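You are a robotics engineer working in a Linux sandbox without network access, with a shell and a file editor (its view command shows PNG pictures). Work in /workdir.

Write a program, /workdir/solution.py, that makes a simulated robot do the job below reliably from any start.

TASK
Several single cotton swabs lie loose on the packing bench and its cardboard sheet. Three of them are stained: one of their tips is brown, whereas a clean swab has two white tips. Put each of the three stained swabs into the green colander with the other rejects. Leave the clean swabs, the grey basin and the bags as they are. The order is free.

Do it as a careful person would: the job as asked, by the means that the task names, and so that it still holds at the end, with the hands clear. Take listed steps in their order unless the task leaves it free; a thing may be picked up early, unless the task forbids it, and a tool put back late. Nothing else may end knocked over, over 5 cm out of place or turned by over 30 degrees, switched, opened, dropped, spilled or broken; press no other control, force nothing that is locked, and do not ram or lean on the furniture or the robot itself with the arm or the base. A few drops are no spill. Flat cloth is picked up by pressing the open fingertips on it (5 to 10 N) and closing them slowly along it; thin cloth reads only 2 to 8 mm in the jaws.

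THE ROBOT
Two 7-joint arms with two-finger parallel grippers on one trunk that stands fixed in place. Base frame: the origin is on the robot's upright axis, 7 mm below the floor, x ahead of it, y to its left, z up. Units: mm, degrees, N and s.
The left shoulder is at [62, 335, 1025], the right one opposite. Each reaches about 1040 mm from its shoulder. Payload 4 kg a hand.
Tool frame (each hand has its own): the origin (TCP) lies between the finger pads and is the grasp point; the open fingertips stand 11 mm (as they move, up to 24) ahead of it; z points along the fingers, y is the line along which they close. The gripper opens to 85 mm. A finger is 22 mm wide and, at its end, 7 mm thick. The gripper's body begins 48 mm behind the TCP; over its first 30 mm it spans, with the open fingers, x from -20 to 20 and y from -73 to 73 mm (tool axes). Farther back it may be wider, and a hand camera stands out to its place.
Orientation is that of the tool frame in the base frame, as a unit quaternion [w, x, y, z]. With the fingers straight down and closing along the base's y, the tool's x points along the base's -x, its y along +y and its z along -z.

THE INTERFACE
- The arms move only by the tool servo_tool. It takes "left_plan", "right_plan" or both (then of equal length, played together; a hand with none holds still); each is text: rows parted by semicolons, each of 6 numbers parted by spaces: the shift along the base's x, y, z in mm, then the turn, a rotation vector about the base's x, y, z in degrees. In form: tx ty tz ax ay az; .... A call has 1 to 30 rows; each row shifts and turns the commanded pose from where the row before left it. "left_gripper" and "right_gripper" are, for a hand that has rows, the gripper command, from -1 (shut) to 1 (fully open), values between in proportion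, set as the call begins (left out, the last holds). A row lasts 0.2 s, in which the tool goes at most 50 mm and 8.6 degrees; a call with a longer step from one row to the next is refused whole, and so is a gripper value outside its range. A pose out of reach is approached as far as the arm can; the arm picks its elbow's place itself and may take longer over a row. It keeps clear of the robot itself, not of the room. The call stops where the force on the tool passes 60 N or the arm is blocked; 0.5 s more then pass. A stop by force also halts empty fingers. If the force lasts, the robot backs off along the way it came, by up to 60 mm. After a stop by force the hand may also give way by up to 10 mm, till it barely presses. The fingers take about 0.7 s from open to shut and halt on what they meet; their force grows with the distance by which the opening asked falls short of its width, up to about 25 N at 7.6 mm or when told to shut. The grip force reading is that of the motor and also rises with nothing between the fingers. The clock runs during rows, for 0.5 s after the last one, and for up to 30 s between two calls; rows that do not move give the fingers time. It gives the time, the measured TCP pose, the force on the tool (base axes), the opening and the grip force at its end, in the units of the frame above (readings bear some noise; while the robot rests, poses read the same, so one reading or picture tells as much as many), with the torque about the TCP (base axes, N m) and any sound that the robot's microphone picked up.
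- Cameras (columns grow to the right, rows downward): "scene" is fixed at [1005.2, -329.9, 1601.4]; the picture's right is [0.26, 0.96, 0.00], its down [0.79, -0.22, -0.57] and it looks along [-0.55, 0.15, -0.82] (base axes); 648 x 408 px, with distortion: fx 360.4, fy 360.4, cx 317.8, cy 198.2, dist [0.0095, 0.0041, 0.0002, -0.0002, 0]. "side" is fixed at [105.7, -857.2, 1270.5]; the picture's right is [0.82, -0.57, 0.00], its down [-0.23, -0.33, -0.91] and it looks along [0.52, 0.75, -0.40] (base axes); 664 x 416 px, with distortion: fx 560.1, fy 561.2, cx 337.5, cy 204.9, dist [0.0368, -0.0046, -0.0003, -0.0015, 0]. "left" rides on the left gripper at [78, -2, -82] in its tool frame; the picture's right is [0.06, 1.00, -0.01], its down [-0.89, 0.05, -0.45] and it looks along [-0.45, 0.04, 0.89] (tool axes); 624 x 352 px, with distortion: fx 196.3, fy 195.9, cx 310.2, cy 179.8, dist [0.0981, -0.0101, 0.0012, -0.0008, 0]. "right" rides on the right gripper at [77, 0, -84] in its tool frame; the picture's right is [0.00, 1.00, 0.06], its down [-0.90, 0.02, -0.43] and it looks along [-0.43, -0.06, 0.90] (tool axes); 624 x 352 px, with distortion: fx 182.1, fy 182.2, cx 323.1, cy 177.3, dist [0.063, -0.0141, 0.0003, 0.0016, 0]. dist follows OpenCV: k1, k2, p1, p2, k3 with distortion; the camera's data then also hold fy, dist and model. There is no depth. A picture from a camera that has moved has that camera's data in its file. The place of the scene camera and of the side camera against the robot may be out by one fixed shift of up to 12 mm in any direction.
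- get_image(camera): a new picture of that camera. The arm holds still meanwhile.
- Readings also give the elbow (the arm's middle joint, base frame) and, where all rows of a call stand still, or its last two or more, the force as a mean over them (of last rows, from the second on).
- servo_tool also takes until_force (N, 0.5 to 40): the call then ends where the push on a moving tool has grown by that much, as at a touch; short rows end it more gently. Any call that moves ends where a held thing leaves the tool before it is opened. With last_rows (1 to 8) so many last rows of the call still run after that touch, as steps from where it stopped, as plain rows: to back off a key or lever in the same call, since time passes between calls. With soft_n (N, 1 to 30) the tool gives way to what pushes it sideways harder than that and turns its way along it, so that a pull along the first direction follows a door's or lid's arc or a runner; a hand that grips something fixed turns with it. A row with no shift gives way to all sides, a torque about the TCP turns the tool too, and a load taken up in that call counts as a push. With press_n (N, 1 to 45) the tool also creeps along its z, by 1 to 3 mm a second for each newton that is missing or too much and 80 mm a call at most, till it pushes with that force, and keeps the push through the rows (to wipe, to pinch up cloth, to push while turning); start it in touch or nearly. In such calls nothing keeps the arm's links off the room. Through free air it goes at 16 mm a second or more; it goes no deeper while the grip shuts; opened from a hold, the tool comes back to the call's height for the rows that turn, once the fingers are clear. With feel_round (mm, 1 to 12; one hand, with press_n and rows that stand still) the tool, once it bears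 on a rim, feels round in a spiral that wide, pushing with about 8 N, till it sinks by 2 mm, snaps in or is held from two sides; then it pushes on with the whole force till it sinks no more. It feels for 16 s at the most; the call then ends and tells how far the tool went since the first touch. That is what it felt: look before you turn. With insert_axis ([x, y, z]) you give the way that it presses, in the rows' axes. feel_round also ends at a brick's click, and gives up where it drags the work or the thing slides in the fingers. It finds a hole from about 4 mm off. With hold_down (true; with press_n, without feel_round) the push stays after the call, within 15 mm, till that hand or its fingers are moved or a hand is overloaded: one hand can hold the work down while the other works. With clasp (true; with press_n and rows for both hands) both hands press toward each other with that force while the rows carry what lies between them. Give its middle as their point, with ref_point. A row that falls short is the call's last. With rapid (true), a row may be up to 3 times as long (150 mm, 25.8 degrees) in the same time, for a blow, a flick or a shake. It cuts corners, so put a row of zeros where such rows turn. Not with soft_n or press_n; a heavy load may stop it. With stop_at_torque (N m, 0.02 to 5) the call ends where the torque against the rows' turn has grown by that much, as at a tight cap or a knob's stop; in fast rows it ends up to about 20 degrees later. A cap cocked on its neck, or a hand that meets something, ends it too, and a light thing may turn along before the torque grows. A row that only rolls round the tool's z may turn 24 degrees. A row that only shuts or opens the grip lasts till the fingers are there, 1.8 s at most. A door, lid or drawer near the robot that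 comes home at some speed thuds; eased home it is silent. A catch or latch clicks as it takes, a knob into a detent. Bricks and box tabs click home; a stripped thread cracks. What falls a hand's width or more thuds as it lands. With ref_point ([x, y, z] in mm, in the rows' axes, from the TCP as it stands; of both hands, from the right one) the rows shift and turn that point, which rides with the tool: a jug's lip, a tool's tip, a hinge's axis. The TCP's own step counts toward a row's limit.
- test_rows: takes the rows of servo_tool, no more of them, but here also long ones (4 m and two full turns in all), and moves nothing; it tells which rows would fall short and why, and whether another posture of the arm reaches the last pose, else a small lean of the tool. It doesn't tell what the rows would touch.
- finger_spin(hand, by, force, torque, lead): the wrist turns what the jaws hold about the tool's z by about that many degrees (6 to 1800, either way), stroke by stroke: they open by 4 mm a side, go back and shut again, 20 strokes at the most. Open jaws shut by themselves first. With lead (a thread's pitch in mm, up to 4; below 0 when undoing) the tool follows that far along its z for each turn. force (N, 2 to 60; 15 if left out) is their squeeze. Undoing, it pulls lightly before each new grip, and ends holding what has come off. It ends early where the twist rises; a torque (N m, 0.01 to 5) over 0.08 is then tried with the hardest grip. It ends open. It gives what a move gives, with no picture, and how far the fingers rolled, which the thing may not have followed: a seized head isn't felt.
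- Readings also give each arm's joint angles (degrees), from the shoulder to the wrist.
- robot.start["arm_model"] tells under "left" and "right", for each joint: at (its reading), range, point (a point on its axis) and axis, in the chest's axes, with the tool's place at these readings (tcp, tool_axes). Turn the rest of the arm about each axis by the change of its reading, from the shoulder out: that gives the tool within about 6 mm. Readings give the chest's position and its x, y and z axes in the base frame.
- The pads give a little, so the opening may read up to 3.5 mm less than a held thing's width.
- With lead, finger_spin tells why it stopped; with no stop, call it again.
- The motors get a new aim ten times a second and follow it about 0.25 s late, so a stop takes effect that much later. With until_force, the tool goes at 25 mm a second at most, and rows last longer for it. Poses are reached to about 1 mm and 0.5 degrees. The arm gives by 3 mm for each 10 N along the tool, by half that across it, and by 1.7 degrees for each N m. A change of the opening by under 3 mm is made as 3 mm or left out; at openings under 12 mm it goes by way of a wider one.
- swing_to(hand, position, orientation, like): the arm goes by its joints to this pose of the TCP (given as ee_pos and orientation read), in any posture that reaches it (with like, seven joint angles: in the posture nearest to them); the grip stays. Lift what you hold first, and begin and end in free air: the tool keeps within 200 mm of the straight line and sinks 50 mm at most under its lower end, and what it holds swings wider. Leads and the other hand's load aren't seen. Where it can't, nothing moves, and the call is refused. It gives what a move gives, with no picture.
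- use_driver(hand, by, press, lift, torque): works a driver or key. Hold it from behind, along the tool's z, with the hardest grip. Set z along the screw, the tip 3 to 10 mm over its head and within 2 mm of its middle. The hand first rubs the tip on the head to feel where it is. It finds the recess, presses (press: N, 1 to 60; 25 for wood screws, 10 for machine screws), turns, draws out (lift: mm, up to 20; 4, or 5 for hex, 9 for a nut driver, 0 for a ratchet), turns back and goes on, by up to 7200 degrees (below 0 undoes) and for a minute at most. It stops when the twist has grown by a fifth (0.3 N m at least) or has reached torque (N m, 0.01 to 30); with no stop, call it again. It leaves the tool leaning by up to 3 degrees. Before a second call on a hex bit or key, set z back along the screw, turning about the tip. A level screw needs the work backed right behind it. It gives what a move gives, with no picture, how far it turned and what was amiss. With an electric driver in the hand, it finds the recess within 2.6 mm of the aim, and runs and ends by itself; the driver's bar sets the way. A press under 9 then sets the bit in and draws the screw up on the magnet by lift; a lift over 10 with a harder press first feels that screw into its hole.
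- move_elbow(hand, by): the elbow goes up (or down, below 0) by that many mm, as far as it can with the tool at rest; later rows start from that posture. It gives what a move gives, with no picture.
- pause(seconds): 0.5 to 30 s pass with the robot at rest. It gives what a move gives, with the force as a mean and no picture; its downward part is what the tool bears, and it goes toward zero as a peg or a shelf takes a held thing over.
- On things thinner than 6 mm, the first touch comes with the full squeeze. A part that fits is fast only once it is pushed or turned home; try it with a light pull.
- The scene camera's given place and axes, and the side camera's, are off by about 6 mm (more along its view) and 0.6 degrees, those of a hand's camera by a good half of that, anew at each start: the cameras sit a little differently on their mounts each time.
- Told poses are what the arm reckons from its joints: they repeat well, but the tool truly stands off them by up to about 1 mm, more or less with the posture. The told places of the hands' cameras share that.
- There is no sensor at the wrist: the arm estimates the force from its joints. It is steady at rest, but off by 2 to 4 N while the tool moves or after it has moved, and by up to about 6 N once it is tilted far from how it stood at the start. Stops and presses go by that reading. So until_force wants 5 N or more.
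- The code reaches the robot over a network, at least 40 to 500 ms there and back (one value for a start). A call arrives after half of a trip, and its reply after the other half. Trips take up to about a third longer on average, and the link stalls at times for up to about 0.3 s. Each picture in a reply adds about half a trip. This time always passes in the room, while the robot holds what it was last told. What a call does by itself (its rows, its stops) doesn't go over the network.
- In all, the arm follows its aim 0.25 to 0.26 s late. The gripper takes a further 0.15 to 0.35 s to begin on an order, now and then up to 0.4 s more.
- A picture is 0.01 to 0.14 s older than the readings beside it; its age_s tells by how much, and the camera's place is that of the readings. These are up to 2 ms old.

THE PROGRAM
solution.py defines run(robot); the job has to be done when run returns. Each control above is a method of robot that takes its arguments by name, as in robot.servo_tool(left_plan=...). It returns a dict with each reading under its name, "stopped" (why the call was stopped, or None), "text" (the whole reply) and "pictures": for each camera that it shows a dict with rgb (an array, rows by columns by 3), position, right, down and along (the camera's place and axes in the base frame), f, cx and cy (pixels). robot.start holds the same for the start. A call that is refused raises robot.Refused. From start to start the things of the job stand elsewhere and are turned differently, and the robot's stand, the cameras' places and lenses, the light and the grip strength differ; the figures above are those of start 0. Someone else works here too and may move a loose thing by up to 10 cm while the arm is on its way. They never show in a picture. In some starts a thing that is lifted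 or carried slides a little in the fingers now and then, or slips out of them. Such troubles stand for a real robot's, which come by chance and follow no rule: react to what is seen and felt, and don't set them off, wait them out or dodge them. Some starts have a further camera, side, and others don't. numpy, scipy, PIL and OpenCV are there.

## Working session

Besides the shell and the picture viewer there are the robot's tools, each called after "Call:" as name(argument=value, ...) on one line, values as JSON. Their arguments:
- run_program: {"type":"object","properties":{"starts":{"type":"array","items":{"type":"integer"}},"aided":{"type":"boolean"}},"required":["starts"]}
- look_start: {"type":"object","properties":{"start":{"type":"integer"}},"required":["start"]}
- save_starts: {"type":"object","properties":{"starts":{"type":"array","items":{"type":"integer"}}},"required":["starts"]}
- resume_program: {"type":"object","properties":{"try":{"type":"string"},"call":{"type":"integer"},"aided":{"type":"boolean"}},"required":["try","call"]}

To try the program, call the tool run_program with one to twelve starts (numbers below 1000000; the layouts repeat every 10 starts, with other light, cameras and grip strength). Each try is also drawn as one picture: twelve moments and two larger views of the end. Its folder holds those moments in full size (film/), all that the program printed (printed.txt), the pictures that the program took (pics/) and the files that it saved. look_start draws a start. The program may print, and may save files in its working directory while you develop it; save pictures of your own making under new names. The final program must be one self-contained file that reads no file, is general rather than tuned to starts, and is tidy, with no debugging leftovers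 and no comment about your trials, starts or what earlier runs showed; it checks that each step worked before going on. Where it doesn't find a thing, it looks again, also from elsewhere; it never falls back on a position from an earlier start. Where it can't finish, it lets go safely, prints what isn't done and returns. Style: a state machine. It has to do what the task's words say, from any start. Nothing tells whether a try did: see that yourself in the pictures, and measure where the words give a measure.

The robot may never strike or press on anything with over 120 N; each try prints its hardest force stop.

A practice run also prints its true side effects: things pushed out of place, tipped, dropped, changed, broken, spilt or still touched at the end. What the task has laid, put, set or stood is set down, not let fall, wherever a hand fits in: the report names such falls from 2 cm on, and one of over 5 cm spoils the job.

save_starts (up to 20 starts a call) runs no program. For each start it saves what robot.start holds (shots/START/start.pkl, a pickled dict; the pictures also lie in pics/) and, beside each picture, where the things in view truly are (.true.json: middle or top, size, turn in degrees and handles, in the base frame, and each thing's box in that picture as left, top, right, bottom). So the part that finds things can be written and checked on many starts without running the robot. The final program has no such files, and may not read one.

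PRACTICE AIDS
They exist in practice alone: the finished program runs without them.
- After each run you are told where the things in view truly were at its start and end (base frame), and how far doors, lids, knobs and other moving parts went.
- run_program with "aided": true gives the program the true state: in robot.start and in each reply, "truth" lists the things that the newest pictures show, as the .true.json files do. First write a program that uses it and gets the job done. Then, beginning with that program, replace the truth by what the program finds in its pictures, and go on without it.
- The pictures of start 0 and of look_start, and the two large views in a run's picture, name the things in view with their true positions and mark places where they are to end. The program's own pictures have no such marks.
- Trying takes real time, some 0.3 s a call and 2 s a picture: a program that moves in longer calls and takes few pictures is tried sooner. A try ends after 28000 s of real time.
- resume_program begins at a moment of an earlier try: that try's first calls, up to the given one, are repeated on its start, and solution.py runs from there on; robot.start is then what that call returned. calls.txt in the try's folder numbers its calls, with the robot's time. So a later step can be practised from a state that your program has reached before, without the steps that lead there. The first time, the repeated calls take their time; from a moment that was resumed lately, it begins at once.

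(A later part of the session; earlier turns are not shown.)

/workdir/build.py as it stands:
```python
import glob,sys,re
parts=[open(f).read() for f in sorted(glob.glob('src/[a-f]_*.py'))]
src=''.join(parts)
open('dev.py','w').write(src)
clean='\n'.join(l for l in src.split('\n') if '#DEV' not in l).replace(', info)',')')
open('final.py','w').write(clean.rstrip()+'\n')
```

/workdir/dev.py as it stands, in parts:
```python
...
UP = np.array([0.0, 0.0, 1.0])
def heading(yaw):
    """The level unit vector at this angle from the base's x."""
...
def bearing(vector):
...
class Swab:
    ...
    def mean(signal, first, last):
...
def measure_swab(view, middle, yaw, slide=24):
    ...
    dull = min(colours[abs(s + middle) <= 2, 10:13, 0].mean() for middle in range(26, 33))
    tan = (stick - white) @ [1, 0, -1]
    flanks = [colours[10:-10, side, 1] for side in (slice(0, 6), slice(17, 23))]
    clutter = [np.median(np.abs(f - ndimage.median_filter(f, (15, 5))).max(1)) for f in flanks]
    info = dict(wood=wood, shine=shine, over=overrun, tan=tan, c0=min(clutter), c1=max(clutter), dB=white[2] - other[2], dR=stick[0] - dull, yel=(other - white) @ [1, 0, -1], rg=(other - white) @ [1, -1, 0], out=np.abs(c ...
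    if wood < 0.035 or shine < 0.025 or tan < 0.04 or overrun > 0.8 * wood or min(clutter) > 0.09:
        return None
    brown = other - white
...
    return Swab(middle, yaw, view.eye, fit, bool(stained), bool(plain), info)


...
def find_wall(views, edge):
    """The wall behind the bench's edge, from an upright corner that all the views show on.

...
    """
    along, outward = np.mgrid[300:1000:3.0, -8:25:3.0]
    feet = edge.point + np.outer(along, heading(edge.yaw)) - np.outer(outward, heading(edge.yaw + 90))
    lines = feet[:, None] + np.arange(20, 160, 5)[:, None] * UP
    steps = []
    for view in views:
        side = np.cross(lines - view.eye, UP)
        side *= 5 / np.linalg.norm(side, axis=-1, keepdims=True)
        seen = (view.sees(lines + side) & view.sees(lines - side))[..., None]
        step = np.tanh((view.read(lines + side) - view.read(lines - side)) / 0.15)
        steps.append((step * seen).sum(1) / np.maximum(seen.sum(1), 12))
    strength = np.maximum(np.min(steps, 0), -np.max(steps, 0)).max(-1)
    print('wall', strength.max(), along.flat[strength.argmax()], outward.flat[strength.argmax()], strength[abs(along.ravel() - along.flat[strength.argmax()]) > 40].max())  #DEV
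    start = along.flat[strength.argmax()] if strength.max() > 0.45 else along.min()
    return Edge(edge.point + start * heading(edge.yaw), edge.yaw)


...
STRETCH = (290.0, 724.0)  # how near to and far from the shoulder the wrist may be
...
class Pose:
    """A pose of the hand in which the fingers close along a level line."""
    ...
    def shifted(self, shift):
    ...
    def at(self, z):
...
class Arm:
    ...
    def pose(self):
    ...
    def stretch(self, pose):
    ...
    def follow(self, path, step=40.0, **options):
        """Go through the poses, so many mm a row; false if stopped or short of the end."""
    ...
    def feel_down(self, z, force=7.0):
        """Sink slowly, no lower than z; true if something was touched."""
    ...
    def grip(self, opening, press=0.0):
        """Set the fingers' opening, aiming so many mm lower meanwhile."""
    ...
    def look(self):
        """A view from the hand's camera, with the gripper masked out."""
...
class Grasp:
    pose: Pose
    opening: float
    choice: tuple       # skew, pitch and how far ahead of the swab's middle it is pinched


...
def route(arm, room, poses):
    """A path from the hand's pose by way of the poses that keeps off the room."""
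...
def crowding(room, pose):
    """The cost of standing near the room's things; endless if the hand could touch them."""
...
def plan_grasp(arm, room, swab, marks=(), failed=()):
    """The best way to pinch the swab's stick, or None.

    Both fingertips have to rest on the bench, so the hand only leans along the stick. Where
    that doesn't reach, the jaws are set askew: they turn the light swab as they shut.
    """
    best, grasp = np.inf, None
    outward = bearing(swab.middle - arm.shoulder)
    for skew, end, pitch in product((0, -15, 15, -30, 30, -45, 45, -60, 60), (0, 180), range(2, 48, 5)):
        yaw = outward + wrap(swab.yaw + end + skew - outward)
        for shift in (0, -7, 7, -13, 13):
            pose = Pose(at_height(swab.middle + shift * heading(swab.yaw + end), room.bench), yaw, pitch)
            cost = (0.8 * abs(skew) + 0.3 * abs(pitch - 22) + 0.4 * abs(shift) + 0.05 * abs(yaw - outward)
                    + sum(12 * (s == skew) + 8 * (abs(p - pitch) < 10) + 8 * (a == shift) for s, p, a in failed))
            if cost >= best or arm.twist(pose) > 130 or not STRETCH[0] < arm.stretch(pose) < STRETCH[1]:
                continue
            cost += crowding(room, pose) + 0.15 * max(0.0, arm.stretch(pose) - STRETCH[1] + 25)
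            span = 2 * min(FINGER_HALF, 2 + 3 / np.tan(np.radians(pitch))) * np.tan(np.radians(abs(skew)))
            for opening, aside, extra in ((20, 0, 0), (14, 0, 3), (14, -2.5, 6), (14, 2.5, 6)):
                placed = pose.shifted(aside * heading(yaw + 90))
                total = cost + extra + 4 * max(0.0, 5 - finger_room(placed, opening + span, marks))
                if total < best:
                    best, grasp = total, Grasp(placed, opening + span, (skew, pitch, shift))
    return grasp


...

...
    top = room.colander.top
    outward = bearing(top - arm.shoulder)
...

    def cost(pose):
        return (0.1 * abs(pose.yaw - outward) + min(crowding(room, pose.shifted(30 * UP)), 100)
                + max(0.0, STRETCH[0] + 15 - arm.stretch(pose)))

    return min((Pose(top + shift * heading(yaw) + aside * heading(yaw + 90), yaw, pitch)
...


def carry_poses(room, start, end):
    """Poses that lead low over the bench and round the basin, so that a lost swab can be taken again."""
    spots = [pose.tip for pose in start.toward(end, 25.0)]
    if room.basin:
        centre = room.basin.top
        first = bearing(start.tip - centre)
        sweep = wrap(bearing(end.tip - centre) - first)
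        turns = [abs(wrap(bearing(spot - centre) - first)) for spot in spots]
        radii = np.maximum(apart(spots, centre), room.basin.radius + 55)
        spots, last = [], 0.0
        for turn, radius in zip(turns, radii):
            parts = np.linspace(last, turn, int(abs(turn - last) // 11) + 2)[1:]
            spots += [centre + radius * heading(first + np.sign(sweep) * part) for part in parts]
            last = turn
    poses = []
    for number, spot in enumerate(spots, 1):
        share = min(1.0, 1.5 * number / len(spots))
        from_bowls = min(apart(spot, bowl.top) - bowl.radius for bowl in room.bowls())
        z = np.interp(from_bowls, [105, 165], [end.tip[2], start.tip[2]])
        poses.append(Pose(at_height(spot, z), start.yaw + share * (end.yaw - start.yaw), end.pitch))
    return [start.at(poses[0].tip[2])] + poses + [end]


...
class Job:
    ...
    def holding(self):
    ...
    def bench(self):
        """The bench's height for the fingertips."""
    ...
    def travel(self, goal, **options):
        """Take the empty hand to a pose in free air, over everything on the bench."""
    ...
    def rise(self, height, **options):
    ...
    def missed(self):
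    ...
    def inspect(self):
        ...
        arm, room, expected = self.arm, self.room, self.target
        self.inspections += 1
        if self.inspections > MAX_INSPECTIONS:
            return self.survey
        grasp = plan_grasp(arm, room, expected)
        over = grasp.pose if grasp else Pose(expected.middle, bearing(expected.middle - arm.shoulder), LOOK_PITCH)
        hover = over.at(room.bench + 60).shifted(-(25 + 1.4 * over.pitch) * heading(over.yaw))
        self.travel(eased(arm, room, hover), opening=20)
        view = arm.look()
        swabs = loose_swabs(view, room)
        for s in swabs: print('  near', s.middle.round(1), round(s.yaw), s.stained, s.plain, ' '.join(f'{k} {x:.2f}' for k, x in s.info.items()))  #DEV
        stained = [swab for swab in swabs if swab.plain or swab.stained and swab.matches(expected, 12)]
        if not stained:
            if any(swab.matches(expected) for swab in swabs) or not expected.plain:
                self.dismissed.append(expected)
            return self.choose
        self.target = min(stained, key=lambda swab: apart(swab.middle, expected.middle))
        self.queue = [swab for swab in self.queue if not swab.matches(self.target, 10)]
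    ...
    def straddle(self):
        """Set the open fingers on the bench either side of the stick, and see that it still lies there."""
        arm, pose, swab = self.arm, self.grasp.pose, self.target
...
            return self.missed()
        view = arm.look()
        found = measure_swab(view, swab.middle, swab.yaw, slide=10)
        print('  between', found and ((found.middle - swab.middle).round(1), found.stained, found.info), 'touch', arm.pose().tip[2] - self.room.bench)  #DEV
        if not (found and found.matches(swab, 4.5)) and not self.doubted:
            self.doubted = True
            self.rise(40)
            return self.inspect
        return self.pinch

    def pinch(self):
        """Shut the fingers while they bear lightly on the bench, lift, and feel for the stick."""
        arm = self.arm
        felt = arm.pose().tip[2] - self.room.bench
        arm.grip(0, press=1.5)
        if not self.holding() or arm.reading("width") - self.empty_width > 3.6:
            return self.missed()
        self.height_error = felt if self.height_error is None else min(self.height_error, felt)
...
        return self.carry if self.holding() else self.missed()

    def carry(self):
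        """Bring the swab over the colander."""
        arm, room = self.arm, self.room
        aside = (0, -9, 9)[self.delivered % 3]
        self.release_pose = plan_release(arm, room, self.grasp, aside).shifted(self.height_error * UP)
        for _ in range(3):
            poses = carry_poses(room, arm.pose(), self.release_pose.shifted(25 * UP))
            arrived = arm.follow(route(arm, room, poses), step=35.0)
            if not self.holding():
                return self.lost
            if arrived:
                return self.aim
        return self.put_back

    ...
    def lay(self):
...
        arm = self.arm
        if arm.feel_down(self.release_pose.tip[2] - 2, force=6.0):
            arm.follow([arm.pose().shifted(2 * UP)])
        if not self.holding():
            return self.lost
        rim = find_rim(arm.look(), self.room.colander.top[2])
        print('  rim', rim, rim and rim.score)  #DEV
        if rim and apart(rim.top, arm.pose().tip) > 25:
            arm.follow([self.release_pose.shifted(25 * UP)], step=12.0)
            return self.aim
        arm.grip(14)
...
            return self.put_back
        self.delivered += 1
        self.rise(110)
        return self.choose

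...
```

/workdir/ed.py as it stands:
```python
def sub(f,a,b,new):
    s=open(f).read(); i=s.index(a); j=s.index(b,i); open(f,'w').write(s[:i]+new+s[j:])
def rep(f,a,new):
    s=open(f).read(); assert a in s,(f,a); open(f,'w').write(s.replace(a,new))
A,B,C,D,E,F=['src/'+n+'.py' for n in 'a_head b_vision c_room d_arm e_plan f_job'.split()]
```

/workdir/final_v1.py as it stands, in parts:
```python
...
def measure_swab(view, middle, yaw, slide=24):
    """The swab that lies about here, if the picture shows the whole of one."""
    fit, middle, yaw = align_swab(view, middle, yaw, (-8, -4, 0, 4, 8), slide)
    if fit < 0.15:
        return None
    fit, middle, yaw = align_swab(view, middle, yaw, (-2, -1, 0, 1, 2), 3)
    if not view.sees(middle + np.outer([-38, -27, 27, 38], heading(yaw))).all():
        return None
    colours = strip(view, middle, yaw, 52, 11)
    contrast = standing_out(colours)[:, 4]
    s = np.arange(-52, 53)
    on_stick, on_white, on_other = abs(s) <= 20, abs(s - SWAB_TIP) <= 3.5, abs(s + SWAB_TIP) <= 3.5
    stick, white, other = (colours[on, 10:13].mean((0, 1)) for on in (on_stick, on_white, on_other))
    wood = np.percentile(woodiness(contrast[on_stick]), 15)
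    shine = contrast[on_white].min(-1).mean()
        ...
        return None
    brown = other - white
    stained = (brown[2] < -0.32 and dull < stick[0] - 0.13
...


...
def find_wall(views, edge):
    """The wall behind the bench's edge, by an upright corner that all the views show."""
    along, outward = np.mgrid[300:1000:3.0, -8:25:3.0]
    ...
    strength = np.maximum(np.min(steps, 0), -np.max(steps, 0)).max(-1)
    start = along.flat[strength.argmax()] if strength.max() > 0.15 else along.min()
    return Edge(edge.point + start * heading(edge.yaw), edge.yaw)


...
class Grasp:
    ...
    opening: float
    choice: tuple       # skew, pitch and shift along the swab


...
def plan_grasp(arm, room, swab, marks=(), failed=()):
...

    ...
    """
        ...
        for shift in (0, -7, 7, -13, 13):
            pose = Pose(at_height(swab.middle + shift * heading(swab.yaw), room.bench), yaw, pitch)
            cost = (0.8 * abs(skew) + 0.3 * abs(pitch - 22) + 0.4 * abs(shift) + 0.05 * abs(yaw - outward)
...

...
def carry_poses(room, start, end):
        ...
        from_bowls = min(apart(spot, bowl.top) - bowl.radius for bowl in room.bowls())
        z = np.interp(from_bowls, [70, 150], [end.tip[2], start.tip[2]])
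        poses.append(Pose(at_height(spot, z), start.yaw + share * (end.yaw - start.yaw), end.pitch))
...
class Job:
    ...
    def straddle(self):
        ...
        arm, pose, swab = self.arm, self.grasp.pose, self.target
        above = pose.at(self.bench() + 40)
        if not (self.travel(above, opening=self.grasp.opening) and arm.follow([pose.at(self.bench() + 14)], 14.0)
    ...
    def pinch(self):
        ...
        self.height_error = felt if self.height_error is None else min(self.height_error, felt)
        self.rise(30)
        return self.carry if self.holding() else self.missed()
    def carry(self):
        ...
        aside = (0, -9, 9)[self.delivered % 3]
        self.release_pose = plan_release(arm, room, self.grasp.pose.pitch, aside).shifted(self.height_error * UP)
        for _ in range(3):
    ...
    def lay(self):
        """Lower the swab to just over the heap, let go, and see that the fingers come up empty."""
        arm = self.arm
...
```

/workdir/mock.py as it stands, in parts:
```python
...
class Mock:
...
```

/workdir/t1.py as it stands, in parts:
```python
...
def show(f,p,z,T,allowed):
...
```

```bash
cd /workdir && cp final.py final_v1.py && python3 - <<'EOF'
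from ed import *
rep(C,"if strength.max() > 0.15 else along.min()","if strength.max() > 0.45 else along.min()")
rep(C,'''by an upright corner that all the views show."""''','''from an upright corner that all the views show on.

    If they show no corner, the whole edge is taken for wall.
    """''')
sub(B,"    stained = (brown[2]","    return Swab(","""    darker, duller = -brown[2], stick[0] - dull     # than the white tip, and than the stick
    stained = (darker > 0.32 and duller > 0.13 and darker + duller > 0.62
               and 0.04 < brown[0] - brown[2] < 1.0 and brown[0] > brown[1])
    plain = stained and shine > 0.15 and np.abs(contrast[on_other].mean(0)).max() > 0.06 and max(clutter) < 0.07
""")
rep(E,"[70, 150]","[105, 165]")
sub(E,"def plan_release","def carry_poses",'''def plan_release(arm, room, grasp, aside):
    """A pose that holds the swab level over the colander's middle, at the rim's height."""
    top = room.colander.top
    outward = bearing(top - arm.shoulder)
    _, pitch, shift = grasp.choice

    def cost(pose):
        return (0.1 * abs(pose.yaw - outward) + min(crowding(room, pose.shifted(30 * UP)), 100)
                + max(0.0, STRETCH[0] + 15 - arm.stretch(pose)))

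    return min((Pose(top + shift * heading(yaw) * grasp.sense + aside * heading(yaw + 90), yaw, pitch)
                for yaw in outward - np.arange(0, 100, 10)), key=cost)


'''.replace(" * grasp.sense",""))
rep(E,"swab.middle + shift * heading(swab.yaw), room.bench)","swab.middle + shift * heading(swab.yaw + end), room.bench)")
rep(E,"# skew, pitch and shift along the swab","# skew, pitch and how far ahead of the swab's middle it is pinched")
rep(F,"plan_release(arm, room, self.grasp.pose.pitch, aside)","plan_release(arm, room, self.grasp, aside)")
sub(F,"        above = pose.at(self.bench() + 40)","        view = arm.look()\n        found","""        margin = 22 if self.height_error is None else 14
        if not (self.travel(pose.at(self.bench() + 40), opening=self.grasp.opening)
                and arm.follow([pose.at(self.bench() + margin)], step=14.0) and arm.feel_down(self.bench() - margin)):
            return self.missed()
""")
rep(F,"self.rise(30)","self.rise(35)")
rep(F,'"""Lower the swab to just over the heap, let go, and see that the fingers come up empty."""','"""Lower the swab to just over the heap, see that the colander is still under it, and let go."""')
rep(F,"""        arm.grip(14)
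        self.delivered += 1
""","""        arm.grip(14)
        if self.holding():
            arm.grip(20)
        if self.holding():
            return self.put_back
        self.delivered += 1
""")
EOF
python3 build.py; cat > droptest.py <<'EOF'

class DropJob(Job):
    def carry(self):
        if not hasattr(self, 'drops'):
            y = self.room.colander.top[1]
            self.drops = {0: [0.35, 0.32, 0.15], 1: [0.2, 0.45, 0.80], 2: [0.62, 0.22, 0.88]}[0 if y < -10 else 1 if y < 50 else 2]
            self.dropped = set()
        if self.delivered not in self.dropped and self.delivered < 3 and len(self.dropped) < 3:
            self.dropped.add(self.delivered)
            arm, room = self.arm, self.room
            end = plan_release(arm, room, self.grasp, 0).shifted((self.height_error + 25) * UP)
            path = route(arm, room, carry_poses(room, arm.pose(), end))
            arm.follow(path[:int(len(path) * self.drops[self.delivered]) + 1], step=35.0)
            arm.grip(14); print('DROPPED', arm.pose()); arm.grip(0)
            return self.lost
        return super().carry()


def run(robot):
    np.set_printoptions(precision=1, suppress=True, legacy='1.25', linewidth=200)
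    DropJob(robot).run()
    print(' ' * 2200)
EOF
cat dev.py droptest.py > solution.py; OMP_NUM_THREADS=1 timeout 300 python3 mock.py 2 6 ''; python3 -c "
import mock, solution, io, contextlib
m=mock.Mock(1); o=io.StringIO()
with contextlib.redirect_stdout(o): solution.run(m)
print(m.done,[l for l in o.getvalue().split('\n') if 'DROP' in l])"
```

```text
2  done 3 [] gap [36. 67.] t 127 77 Done: th ['(0, 22, 0)) 9.77255', '(0, 22, 0)) 21.8648', '(0, 22, 0)) inf']
3  done 3 [] gap [35. 88.] t 125 76 Done: th ['(0, 22, -7)) 6.8287', '(0, 22, 0)) inf', '(0, 22, 0)) 35.3177']
4  done 3 [] gap [ 37. 139.] t 126 76 Done: th ['(0, 22, 0)) 41.0139', '(0, 22, 0)) inf', '(0, 22, 0)) inf']
5  done 3 [] gap [ 34. 140.] t 125 76 Done: th ['(0, 22, 0)) 37.7127', '(0, 22, 0)) inf', '(0, 22, 0)) 31.6365']
3 ['DROPPED Pose(tip=array([ 550.2, -213. ,  794.9]), yaw=53.159400761147026, pitch=22.000000000000007)', 'DROPPED Pose(tip=array([ 567.5, -181.9,  794.9]), yaw=38.22918732790106, pitch=21.999999999999996)', 'DROPPED Pose(tip=array([395.3, -78.6, 794.8]), yaw=49.18402303838647, pitch=22.0)']
```

Call:
run_program(starts=[50,51,57])

```text
start 50: the program ran to its end; ended at 306 s after 163 calls; force stops 0; side effects: next swab was pushed out of place; picture: runs/007_start50/film.png
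truly, at the start (base frame, mm): stained swab middle [803.0, -355.0, 729.0], turned -155.0 degrees; colander middle [407.0, -33.0, 758.0], turned -47.0 degrees; stained swab middle [810.0, -280.0, 729.0], turned 23.0 degrees; stained swab middle [658.0, -341.0, 729.0], turned 59.0 degrees; lopsided swab middle [404.0, -12.0, 771.0], turned 79.0 degrees; lopsided swab middle [418.0, -26.0, 770.0], turned 97.0 degrees; lopsided swab middle [395.0, -17.0, 767.0], turned 121.0 degrees; lopsided swab middle [416.0, -43.0, 768.0], turned 132.0 degrees; lopsided swab middle [371.0, -45.0, 764.0], turned 112.0 degrees; lopsided swab middle [403.0, -50.0, 766.0], turned 75.0 degrees; lopsided swab middle [375.0, -39.0, 765.0], turned -62.0 degrees; one-tipped swab middle [384.0, -15.0, 765.0], turned 54.0 degrees; lopsided swab middle [426.0, -12.0, 770.0], turned -11.0 degrees; one-tipped swab middle [405.0, -9.0, 761.0], turned 21.0 degrees; lopsided swab middle [412.0, -39.0, 767.0], turned -33.0 degrees; lopsided swab middle [431.0, -20.0, 768.0], turned 112.0 degrees
truly, at the end (base frame, mm): stained swab middle [401.0, -41.0, 773.0], turned -156.0 degrees; colander middle [411.0, -40.0, 758.0], turned -47.0 degrees; stained swab middle [412.0, -38.0, 773.0], turned 40.0 degrees; stained swab middle [417.0, -45.0, 772.0], turned 42.0 degrees; cotton swab middle [561.0, -145.0, 781.0], turned -16.0 degrees; cotton swab middle [472.0, -159.0, 750.0], turned -29.0 degrees; cotton swab middle [470.0, -164.0, 749.0], turned -29.0 degrees; cotton swab middle [474.0, -154.0, 750.0], turned -29.0 degrees; cotton swab middle [557.0, -113.0, 780.0], turned -15.0 degrees; cotton swab middle [564.0, -115.0, 782.0], turned 156.0 degrees; cotton swab middle [477.0, -149.0,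 749.0], turned -29.0 degrees; cotton swab middle [575.0, -131.0, 783.0], turned -37.0 degrees; cotton swab middle [538.0, -65.0, 786.0], turned -80.0 degrees; cotton swab middle [471.0, -161.0, 746.0], turned -29.0 degrees; cotton swab middle [467.0, -166.0, 745.0], turned -29.0 degrees; cotton swab middle [473.0, -156.0, 746.0], turned -29.0 degrees
ight True [ 729.8 -381.   898.6] [1.  0.  0.2] 0.0 [1.8, -1.6, -0.4] [-4, 40, 1, 83, -1, 31, 2]  
    306.2 right True [ 448.3 -172.  1001.7] [ 0.6 -0.9  0.3] 0.0 [2.1, -1.4, 0.9] [6, 3, -15, 119, -2, 32, 6]  
STATE report
Done: the stained swabs are in the colander, and none is left on the bench.

start 51: the program ran to its end; ended at 344 s after 182 calls; force stops 0; side effects: none; picture: runs/007_start51/film.png
truly, at the start (base frame, mm): stained swab middle [805.0, -423.0, 715.0], turned -163.0 degrees; colander middle [370.0, 21.0, 744.0], turned -49.0 degrees; stained swab middle [756.0, -242.0, 715.0], turned 21.0 degrees; stained swab middle [562.0, -301.0, 715.0], turned 77.0 degrees; cotton swab middle [573.0, 14.0, 770.0], turned -164.0 degrees; cotton swab middle [596.0, -17.0, 775.0], turned -52.0 degrees; cotton swab middle [601.0, -15.0, 775.0], turned -51.0 degrees; cotton swab middle [515.0, 18.0, 769.0], turned -156.0 degrees; cotton swab middle [523.0, -45.0, 774.0], turned -14.0 degrees; cotton swab middle [518.0, -41.0, 773.0], turned -3.0 degrees; cotton swab middle [581.0, 6.0, 769.0], turned -174.0 degrees; one-tipped swab middle [525.0, -37.0, 770.0], turned -22.0 degrees; cotton swab middle [490.0, -12.0, 772.0], turned -81.0 degrees; cotton swab middle [531.0, -14.0, 768.0], turned -11.0 degrees; cotton swab middle [539.0, -22.0, 768.0], turned -14.0 degrees; cotton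 swab middle [535.0, -8.0, 767.0], turned -16.0 degrees
truly, at the end (base frame, mm): stained swab middle [370.0, -34.0, 719.0], turned -146.0 degrees; colander middle [370.0, 21.0, 744.0], turned -49.0 degrees; stained swab middle [373.0, 13.0, 761.0], turned 20.0 degrees; stained swab middle [373.0, 22.0, 759.0], turned 47.0 degrees; cotton swab middle [511.0, -91.0, 767.0], turned -24.0 degrees; cotton swab middle [526.0, -79.0, 769.0], turned -38.0 degrees; cotton swab middle [514.0, -64.0, 769.0], turned 150.0 degrees; cotton swab middle [508.0, -61.0, 766.0], turned -17.0 degrees; cotton swab middle [530.0, -64.0, 771.0], turned 141.0 degrees; cotton swab middle [512.0, -75.0, 756.0], turned -37.0 degrees; cotton swab middle [530.0, -55.0, 769.0], turned 133.0 degrees; cotton swab middle [524.0, -44.0, 773.0], turned -14.0 degrees; cotton swab middle [507.0, -77.0, 752.0], turned -57.0 degrees; cotton swab middle [529.0, -66.0, 763.0], turned -31.0 degrees; cotton swab middle [518.0, -40.0, 772.0], turned 0.0 degrees; cotton swab middle [555.0, -83.0, 765.0], turned -4.0 degrees
truly, parts that move: packing scale tare button slides from 0 (shut) to 2 (open) mm: -0 at the start, -0 to -0 on the way, -0 at the end
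 341.2 right True [ 393.1 -113.3  845.3] [0.1 0.1 0. ] 0.0 [0.3, -0.2, -0.2] [-4, 26, -32, 134, -35, 2, 71]  
    343.6 right True [ 448.3 -171.5 1001.6] [ 0.6 -0.4  0.2] 0.0 [-0.6, 0.1, -1.2] [28, 2, 8, 120, -4, 32, 8]  
STATE report
Not done: 1 stained swab(s) could not be put into the colander.

start 57: the program ran to its end; ended at 331 s after 154 calls; force stops 0; side effects: none; picture: runs/007_start57/film.png
truly, at the start (base frame, mm): stained swab middle [797.0, -279.0, 716.0], turned 31.0 degrees; colander middle [358.0, 97.0, 744.0], turned -40.0 degrees; stained swab middle [790.0, -96.0, 716.0], turned 30.0 degrees; stained swab middle [628.0, -196.0, 716.0], turned 78.0 degrees; cotton swab middle [509.0, 119.0, 769.0], turned -147.0 degrees; cotton swab middle [567.0, 125.0, 771.0], turned -154.0 degrees; cotton swab middle [535.0, 125.0, 764.0], turned 43.0 degrees; cotton swab middle [553.0, 115.0, 767.0], turned 59.0 degrees; cotton swab middle [489.0, 85.0, 773.0], turned -71.0 degrees; cotton swab middle [576.0, 118.0, 769.0], turned -164.0 degrees; cotton swab middle [533.0, 97.0, 767.0], turned -6.0 degrees; cotton swab middle [528.0, 139.0, 761.0], turned -154.0 degrees; cotton swab middle [530.0, 90.0, 768.0], turned -2.0 degrees; cotton swab middle [517.0, 101.0, 766.0], turned -30.0 degrees; cotton swab middle [595.0, 98.0, 776.0], turned -42.0 degrees; cotton swab middle [560.0, 113.0, 765.0], turned 58.0 degrees
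truly, at the end (base frame, mm): stained swab middle [369.0, 92.0, 761.0], turned 52.0 degrees; colander middle [358.0, 97.0, 744.0], turned -40.0 degrees; stained swab middle [361.0, 96.0, 760.0], turned 59.0 degrees; stained swab middle [425.0, -31.0, 733.0], turned 54.0 degrees; cotton swab middle [523.0, 10.0, 768.0], turned -16.0 degrees; cotton swab middle [434.0, -21.0, 736.0], turned -22.0 degrees; cotton swab middle [427.0, -35.0, 727.0], turned -22.0 degrees; cotton swab middle [429.0, -29.0, 729.0], turned -22.0 degrees; cotton swab middle [436.0, -15.0, 736.0], turned -22.0 degrees; cotton swab middle [432.0, -23.0, 731.0], turned -22.0 degrees; cotton swab middle [437.0, -10.0, 736.0], turned -22.0 degrees; cotton swab middle [435.0, -17.0, 732.0], turned -22.0 degrees; cotton swab middle [428.0, -31.0, 725.0], turned -22.0 degrees; cotton swab middle [431.0, -25.0, 727.0], turned -22.0 degrees; cotton swab middle [426.0, -34.0, 722.0], turned -22.0 degrees; cotton swab middle [439.0, -5.0, 735.0], turned -22.0 degrees
truly, parts that move: packing scale tare button slides from 0 (shut) to 2 (open) mm: -0 at the start, -0 to -0 on the way, -0 at the end
327.6 right True [ 392.6 -113.1  847.4] [-0.2  0.1 -0.5] 0.0 [0.4, 0.0, 0.7] [4, 24, -21, 135, -77, 7, 113]  
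    330.6 right True [ 447.4 -171.3 1001.6] [-0.3 -0.2  0.2] 0.0 [0.3, 1.3, -0.6] [44, 2, 24, 120, -5, 32, 8]  
STATE report
Not done: 1 stained swab(s) could not be put into the colander.
```

```bash
cd /workdir && cp dev.py solution.py; grep -v 'LOOK\|False False\|^edge\|^posts\|^basin\|camera' runs/007_start50/printed.txt | grep -v ' 0.0 \[.* $' | sed 's/Grasp(pose=Pose(tip=array//; s/0000000[0-9]*//; s/9999999[0-9]*//; s/{.*}//; s/wood.*//' | cut -c1-170 | head -120; for s in 51 57; do grep 'DROP\|grasp\|STATE sea' runs/007_start$s/printed.txt | cut -c1-170; done; tail -5 runs/007_start50/printed.txt | cut -c1-300; ls runs/007_start50
```

```text
STATE prepare
    3.6 left True [ 422.1  462.4 1059.4] [ 0.7 -0.4 -0.6] 85.2 [-2.3, -0.7, -1.5] [15, 12, 44, 93, -9, 78, 142]  
    11.9 right True [ 447.9 -171.3 1001.9] [ 0.2 -0.2  0.5] 85.2 [1.1, -2.4, -0.3] [27, 2, 7, 120, -5, 33, 8]  
STATE find_bench
STATE measure_room
wall 0.9900781086512974 729.0 -8.0 0.2987331322261265
ROOM 726.570588235294 Room(bench=722.0298467517446, colander=Drum(top=array([408. , -30.3, 780. ]), radius=76.0), basin=Drum(top=array([592. , -70.3, 794. ]), radius=105.
  seen [ 660. -339.  725.] -121 True True 
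  seen [ 808. -352.  725.] 26 True True 
  seen [ 661. -337.  725.] -122 True True 
  seen [ 661. -336.  725.] -120 True True 
  seen [ 808. -351.  725.] 25 True True 
  seen [ 813. -277.  725.] -154 True True 
  seen [ 806. -354.  725.] 26 True True 
  seen [ 813. -278.  725.] -157 True True 
  seen [ 813. -277.  725.] -157 True True 
STATE choose
STATE inspect
    50.9 right True [ 632.5 -385.9  808.4] [ 0.2 -0.1 -0. ] 20.1 [1.6, -0.2, 1.1] [-36, 53, -34, 85, 8, 42, 69]  
  near [ 805.1 -352.2  724.5] 25 True True 
  near [ 657.8 -338.7  724.5] -121 True True 
  grasp ([ 657.8, -338.7,  722. ]), yaw=59., pitch=22), opening=20.0, choice=(0, 22, 0)) 13.041712906591531
STATE straddle
    53.0 right True [ 657.3 -339.8  788.2] [ 0.2  0.1 -0.2] 20.1 [0.4, -0.6, 1.3] [-29, 55, -32, 83, 9, 39, 64]  
    54.0 right True [ 657.6 -339.8  769.8] [ 0.5  0.1 -0.6] 20.1 [1.7, -1.5, 0.6] [-29, 57, -32, 83, 9, 37, 64]  
    57.1 right False [ 657.9 -340.4  753.5] [ 0.8 -0.5 27.1] 20.1 [0.8, -1.9, 1.8] [-29, 59, -31, 83, 10, 35, 65] stopped in row 12 (right hand): the force on the tool ch
  between (array([-0.2, -2.2,  0. ]), True, ) touch 5.0993255540331575
STATE pinch
    59.0 right True [ 657.5 -339.9  753.4] [-0.4  0.5  1.4] 2.1 [0.0, -1.5, 5.4] [-28, 58, -31, 84, 9, 35, 64]  
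    60.5 right True [ 657.3 -340.3  788.7] [-0.6  0.1  0.2] 2.1 [1.8, 0.0, -0.3] [-29, 55, -32, 83, 9, 38, 64]  
STATE carry
    62.7 right True [ 550.1 -225.8  836.6] [-1.   0.5  0.1] 2.1 [2.1, -1.1, 1.2] [-18, 37, -28, 110, 3, 20, 43]  
    64.5 right True [ 550.5 -226.   836.4] [-0.6  0.3 -0.1] 14.1 [2.3, -1.1, 1.2] [-18, 37, -29, 110, 3, 21, 43]  
DROPPED Pose(tip=array([ 552. , -225.2,  810.1]), yaw=49.431657505652424, pitch=22.)
STATE lost
    68.8 right True [ 550.5 -226.   836.4] [-0.6  0.3 -0.1] 14.1 [2.3, -1.1, 1.2] [-18, 37, -29, 110, 3, 21, 43]  
    70.0 right True [ 550.4 -226.1  863.1] [-0.7  0.2 -0.4] 14.1 [2.5, -2.5, -0.4] [-19, 34, -30, 109, 2, 25, 43]  
STATE survey
    71.3 right True [ 550.3 -226.   863.3] [-0.8  0.3 -0.2] 14.1 [1.2, -1.5, 1.3] [-15, 33, -24, 109, -6, 25, 51]  
  seen [ 551. -218.  725.] -128 True True 
  seen [ 555. -221.  725.] -130 True True 
  seen [ 557. -227.  725.] -133 True True 
  seen [ 813. -277.  725.] -156 True True 
  seen [ 807. -354.  725.] 26 True True 
  seen [ 813. -278.  725.] -157 True True 
  seen [ 806. -352.  725.] 26 True True 
  seen [ 812. -277.  725.] -158 True True 
STATE choose
STATE inspect
    96.8 right True [ 512.9 -270.3  808. ] [-1.   0.3 -0.4] 20.1 [0.2, -2.3, 2.3] [-24, 38, -27, 118, -6, 14, 59]  
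  near [ 552.6 -219.3  724.5] -129 True True 
  grasp ([ 548.1, -224.8,  722. ]), yaw=51.0, pitch=22), opening=20.0, choice=(0, 22, -7)) 8.351173337972472
STATE straddle
    99.0 right True [ 546.7 -225.3  792.9] [-0.6  0.5 -0.6] 20.1 [-0.2, -2.8, 1.0] [-14, 41, -23, 112, -6, 14, 55]  
    100.0 right True [ 546.5 -225.9  766.5] [-0.8 -0.1 -1. ] 20.1 [1.1, -1.8, 0.9] [-14, 45, -23, 113, -6, 10, 56]  
    102.2 right False [ 546.5 -225.9  757.3] [-0.8 -0.1 17.8] 20.1 [1.0, -2.3, 2.4] [-14, 46, -23, 113, -5, 9, 56] stopped in row 8 (right hand): the force on the tool ch
  between None touch 8.893228853938467
    103.9 right True [ 546.5 -226.2  793.9] [ 0.  -0.3  0.4] 20.1 [1.7, -1.4, 0.9] [-14, 41, -24, 112, -6, 14, 54]  
STATE inspect
    105.0 right True [ 511.6 -268.9  808.7] [-0.6  0.3  0.3] 20.1 [0.7, -0.8, 0.4] [-25, 38, -28, 118, -5, 14, 59]  
STATE choose
STATE inspect
    109.2 right True [ 759.6 -300.8  808.3] [-0.4  0.  -0.1] 20.1 [1.7, -1.4, 1.5] [-5, 54, -7, 72, -6, 35, 29]  
  near [ 805.2 -354.8  724.5] 25 True True 
  near [ 810.8 -278.5  724.5] -156 True True 
  grasp ([ 810.8, -278.5,  722. ]), yaw=23., pitch=22), opening=20.0, choice=(0, 22, 0)) 19.76032904537543
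STATE straddle
    111.3 right True [ 809. -279.  793.] [-0.5  0.  -0.5] 20.1 [1.1, -2.5, 1.4] [-2, 61, -6, 58, -5, 42, 28]  
    112.3 right True [ 808.9 -279.1  767.4] [-0.6 -0.1 -0.1] 20.1 [1.1, -1.3, 0.2] [-2, 63, -6, 58, -5, 39, 28]  
    115.2 right False [ 809.7 -279.   753.6] [ 0.2  0.  14.1] 20.1 [1.6, -1.3, 1.5] [-2, 64, -6, 58, -5, 38, 28] stopped in row 11 (right hand): the force on the tool cha
  between (array([-0.5, -1.3,  0. ]), True, ) touch 5.195991513997228
STATE pinch
    117.1 right True [ 809.4 -278.   753.4] [-0.3  1.   1.3] 2.1 [0.6, -1.0, 3.7] [-2, 64, -6, 58, -5, 37, 28]  
    118.6 right True [ 809.5 -279.4  788.5] [-0.2 -0.4 -0. ] 2.1 [2.2, -2.1, -0.3] [-2, 62, -6, 58, -5, 41, 28]  
STATE carry
    124.6 right True [407.2 -31.1 836.4] [ 0.3  0.1 -0.1] 2.1 [1.1, -1.1, 0.1] [42, 27, 2, 124, -11, 7, 12]  
STATE aim
  rim Drum(top=array([407., -32., 780.]), radius=76.76) 0.60942256
STATE lay
    128.5 right True [407.3 -31.1 809.4] [ 0.4  0.1 -0.1] 2.1 [2.8, -1.6, 2.0] [40, 31, 0, 125, -11, 2, 12]  
  rim Drum(top=array([408.4, -31.8, 780. ]), radius=76.0) 0.58735937
    131.0 right True [407.1 -31.2 809.3] [ 0.2 -0.  -0.2] 14.1 [2.7, -1.7, 2.0] [40, 31, 0, 125, -11, 2, 12]  
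    132.6 right True [407.1 -30.8 863.8] [0.2 0.4 0.3] 14.1 [1.7, -0.9, 0.1] [44, 23, 4, 123, -10, 13, 11]  
STATE choose
STATE inspect
    137.6 right True [ 755.2 -379.5  808.8] [-0.1 -0.6  0.4] 20.1 [1.7, -1.2, -0.3] [-13, 54, -6, 70, -12, 38, 44]  
  near [ 804.9 -352.7  724.5] 25 True True 
  grasp ([ 804.9, -352.7,  722. ]), yaw=25., pitch=22), opening=20.0, choice=(0, 22, 0)) inf
STATE straddle
    139.6 right True [ 804.2 -353.7  793.1] [ 0.6 -0.4 -0.4] 20.1 [1.6, -0.7, -0.1] [-8, 61, -4, 57, -12, 44, 39]  
    140.7 right True [ 803.9 -353.5  767.2] [ 0.3 -0.2 -0.3] 20.1 [1.5, -1.4, -0.3] [-8, 63, -4, 58, -12, 41, 40]  
    143.5 right False [ 804.  -353.5  753.5] [ 0.4 -0.2 14. ] 20.1 [0.3, -1.1, 0.6] [-8, 64, -4, 58, -12, 40, 40] stopped in row 11 (right hand): the force on the tool ch
  between (array([-0.5, -1.3,  0. ]), True, ) touch 5.100545003677553
STATE pinch
    145.3 right True [ 804.3 -353.2  753.4] [0.3 0.3 1.4] 2.1 [0.9, -0.3, 3.1] [-8, 64, -5, 58, -12, 40, 40]  
    146.8 right True [ 803.7 -354.2  788.4] [-0.3 -0.7 -0.1] 2.1 [1.4, -2.0, -0.2] [-8, 61, -4, 58, -11, 43, 39]  
STATE carry
    149.4 right True [ 670.5 -247.1  836.3] [-0.8 -0.4 -0.2] 2.1 [3.4, -1.4, 0.7] [-2, 42, -8, 91, -11, 28, 38]  
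    151.4 right True [ 670.8 -247.1  836.1] [-0.5 -0.4 -0.4] 14.1 [2.9, -1.5, 0.8] [-2, 42, -8, 91, -11, 28, 38]  
DROPPED Pose(tip=array([ 672.5, -246. ,  810.1]), yaw=31.551630047666265, pitch=22.)
STATE lost
    155.7 right True [ 670.8 -247.1  836.1] [-0.5 -0.4 -0.4] 14.1 [2.9, -1.5, 0.8] [-2, 42, -8, 91, -11, 28, 38]  
    157.0 right True [ 670.9 -247.1  863.4] [-0.4 -0.4 -0.1] 14.1 [1.0, -1.8, 0.1] [-2, 40, -7, 89, -11, 32, 37]  
STATE survey
    157.9 right True [ 670.9 -247.3  863.1] [-0.4 -0.6 -0.4] 14.1 [0.9, -1.8, 0.2] [-2, 40, -7, 89, -11, 32, 37]  
  seen [ 673. -243.  725.] 32 True True 
  seen [ 676. -245.  725.] 32 True True 
  seen [ 547. -221.  725.] -129 True True 
  seen [ 676. -248.  725.] 31 True False 
  seen [ 673. -252.  725.] 31 True True 
STATE choose
STATE inspect
    183.7 right True [ 511.1 -265.6  807.1] [ 0.2 -0.1 -1.3] 20.1 [1.2, -1.6, 1.3] [-23, 38, -27, 118, -8, 14, 62]  
  near [ 675.1 -245.3  724.5] 32 True True 
  near [ 542.9 -216.3  724.5] -129 True True 
  grasp ([ 538.5, -221.7,  722. ]), yaw=51.0, pitch=22), opening=20.0, choice=(0, 22, -7)) 8.351173337972472
STATE straddle
    185.9 right True [ 537.4 -224.1  792.3] [-0.2 -1.3 -1.2] 20.1 [0.2, -2.3, 1.0] [-14, 40, -22, 114, -9, 14, 57]  
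    186.9 right True [ 536.8 -222.9  766.4] [-0.8 -0.1 -1.1] 20.1 [0.9, -0.3, 1.7] [-13, 44, -22, 114, -8, 9, 57]  
    189.2 right False [ 537.2 -223.7  757.3] [-0.4 -0.9 17.8] 20.1 [2.2, -0.7, 1.3] [-13, 45, -22, 114, -8, 8, 58] stopped in row 8 (right hand): the force on the tool ch
  grasp Grasp(pose=Pose(tip=array([ 560.6, -303.3,  708.9]), yaw=77.0, pitch=22), opening=20.0, choice=(0, 22, 0)) 8.635279478409718
DROPPED Pose(tip=array([ 524.2, -242.7,  791.5]), yaw=69.22761935903671, pitch=21.999999999999996)
  grasp Grasp(pose=Pose(tip=array([ 522.6, -241.2,  708.9]), yaw=69.0, pitch=22), opening=20.0, choice=(0, 22, 0)) 8.980382314672738
  grasp Grasp(pose=Pose(tip=array([ 753.3, -242.7,  708.9]), yaw=20.000000000000007, pitch=22), opening=20.0, choice=(0, 22, 0)) 17.277146432768347
DROPPED Pose(tip=array([ 533.2, -190.2,  793.5]), yaw=39.4907423351994, pitch=21.999999999999996)
  grasp Grasp(pose=Pose(tip=array([ 525.5, -193.2,  708.9]), yaw=41.0, pitch=32), opening=20.0, choice=(0, 32, -13)) 8.230143806572961
  grasp Grasp(pose=Pose(tip=array([ 800.8, -423.1,  708.9]), yaw=16.999999999999986, pitch=22), opening=20.0, choice=(0, 22, 0)) 20.45448044252878
DROPPED Pose(tip=array([391.1, -75.7, 793.5]), yaw=49.22991610453866, pitch=21.99999999999999)
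STATE search
STATE search
STATE search
  grasp Grasp(pose=Pose(tip=array([ 626.3, -197.1,  711.6]), yaw=78.0, pitch=22), opening=20.0, choice=(0, 22, 0)) 15.563159325981054
DROPPED Pose(tip=array([427.1, -26.7, 794. ]), yaw=56.02544332727305, pitch=22.000000000000007)
  grasp Grasp(pose=Pose(tip=array([788.9, -97.7, 711.6]), yaw=30.000000000000004, pitch=22), opening=20.0, choice=(0, 22, 0)) inf
  grasp Grasp(pose=Pose(tip=array([ 796.1, -280.4,  711.6]), yaw=31.0, pitch=22), opening=20.0, choice=(0, 22, 0)) 19.206960625687334
DROPPED Pose(tip=array([ 687.1, -185.5,  747.1]), yaw=39.02188663056907, pitch=22.000000000000007)
  grasp Grasp(pose=Pose(tip=array([ 685. , -186.9,  711.6]), yaw=39.00000000000001, pitch=22), opening=20.0, choice=(0, 22, 0)) inf
STATE search
STATE search
STATE search
    302.6 right True [ 729.8 -381.   898.6] [1.  0.  0.2] 0.0 [1.8, -1.6, -0.4] [-4, 40, 1, 83, -1, 31, 2]  
    306.2 right True [ 448.3 -172.  1001.7] [ 0.6 -0.9  0.3] 0.0 [2.1, -1.4, 0.9] [6, 3, -15, 119, -2, 32, 6]  
STATE report
Done: the stained swabs are in the colander, and none is left on the bench.
                                                                                                                                                                                                                                                                                                            
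calls.txt
film
film.png
pics
printed.txt
solution.py
```

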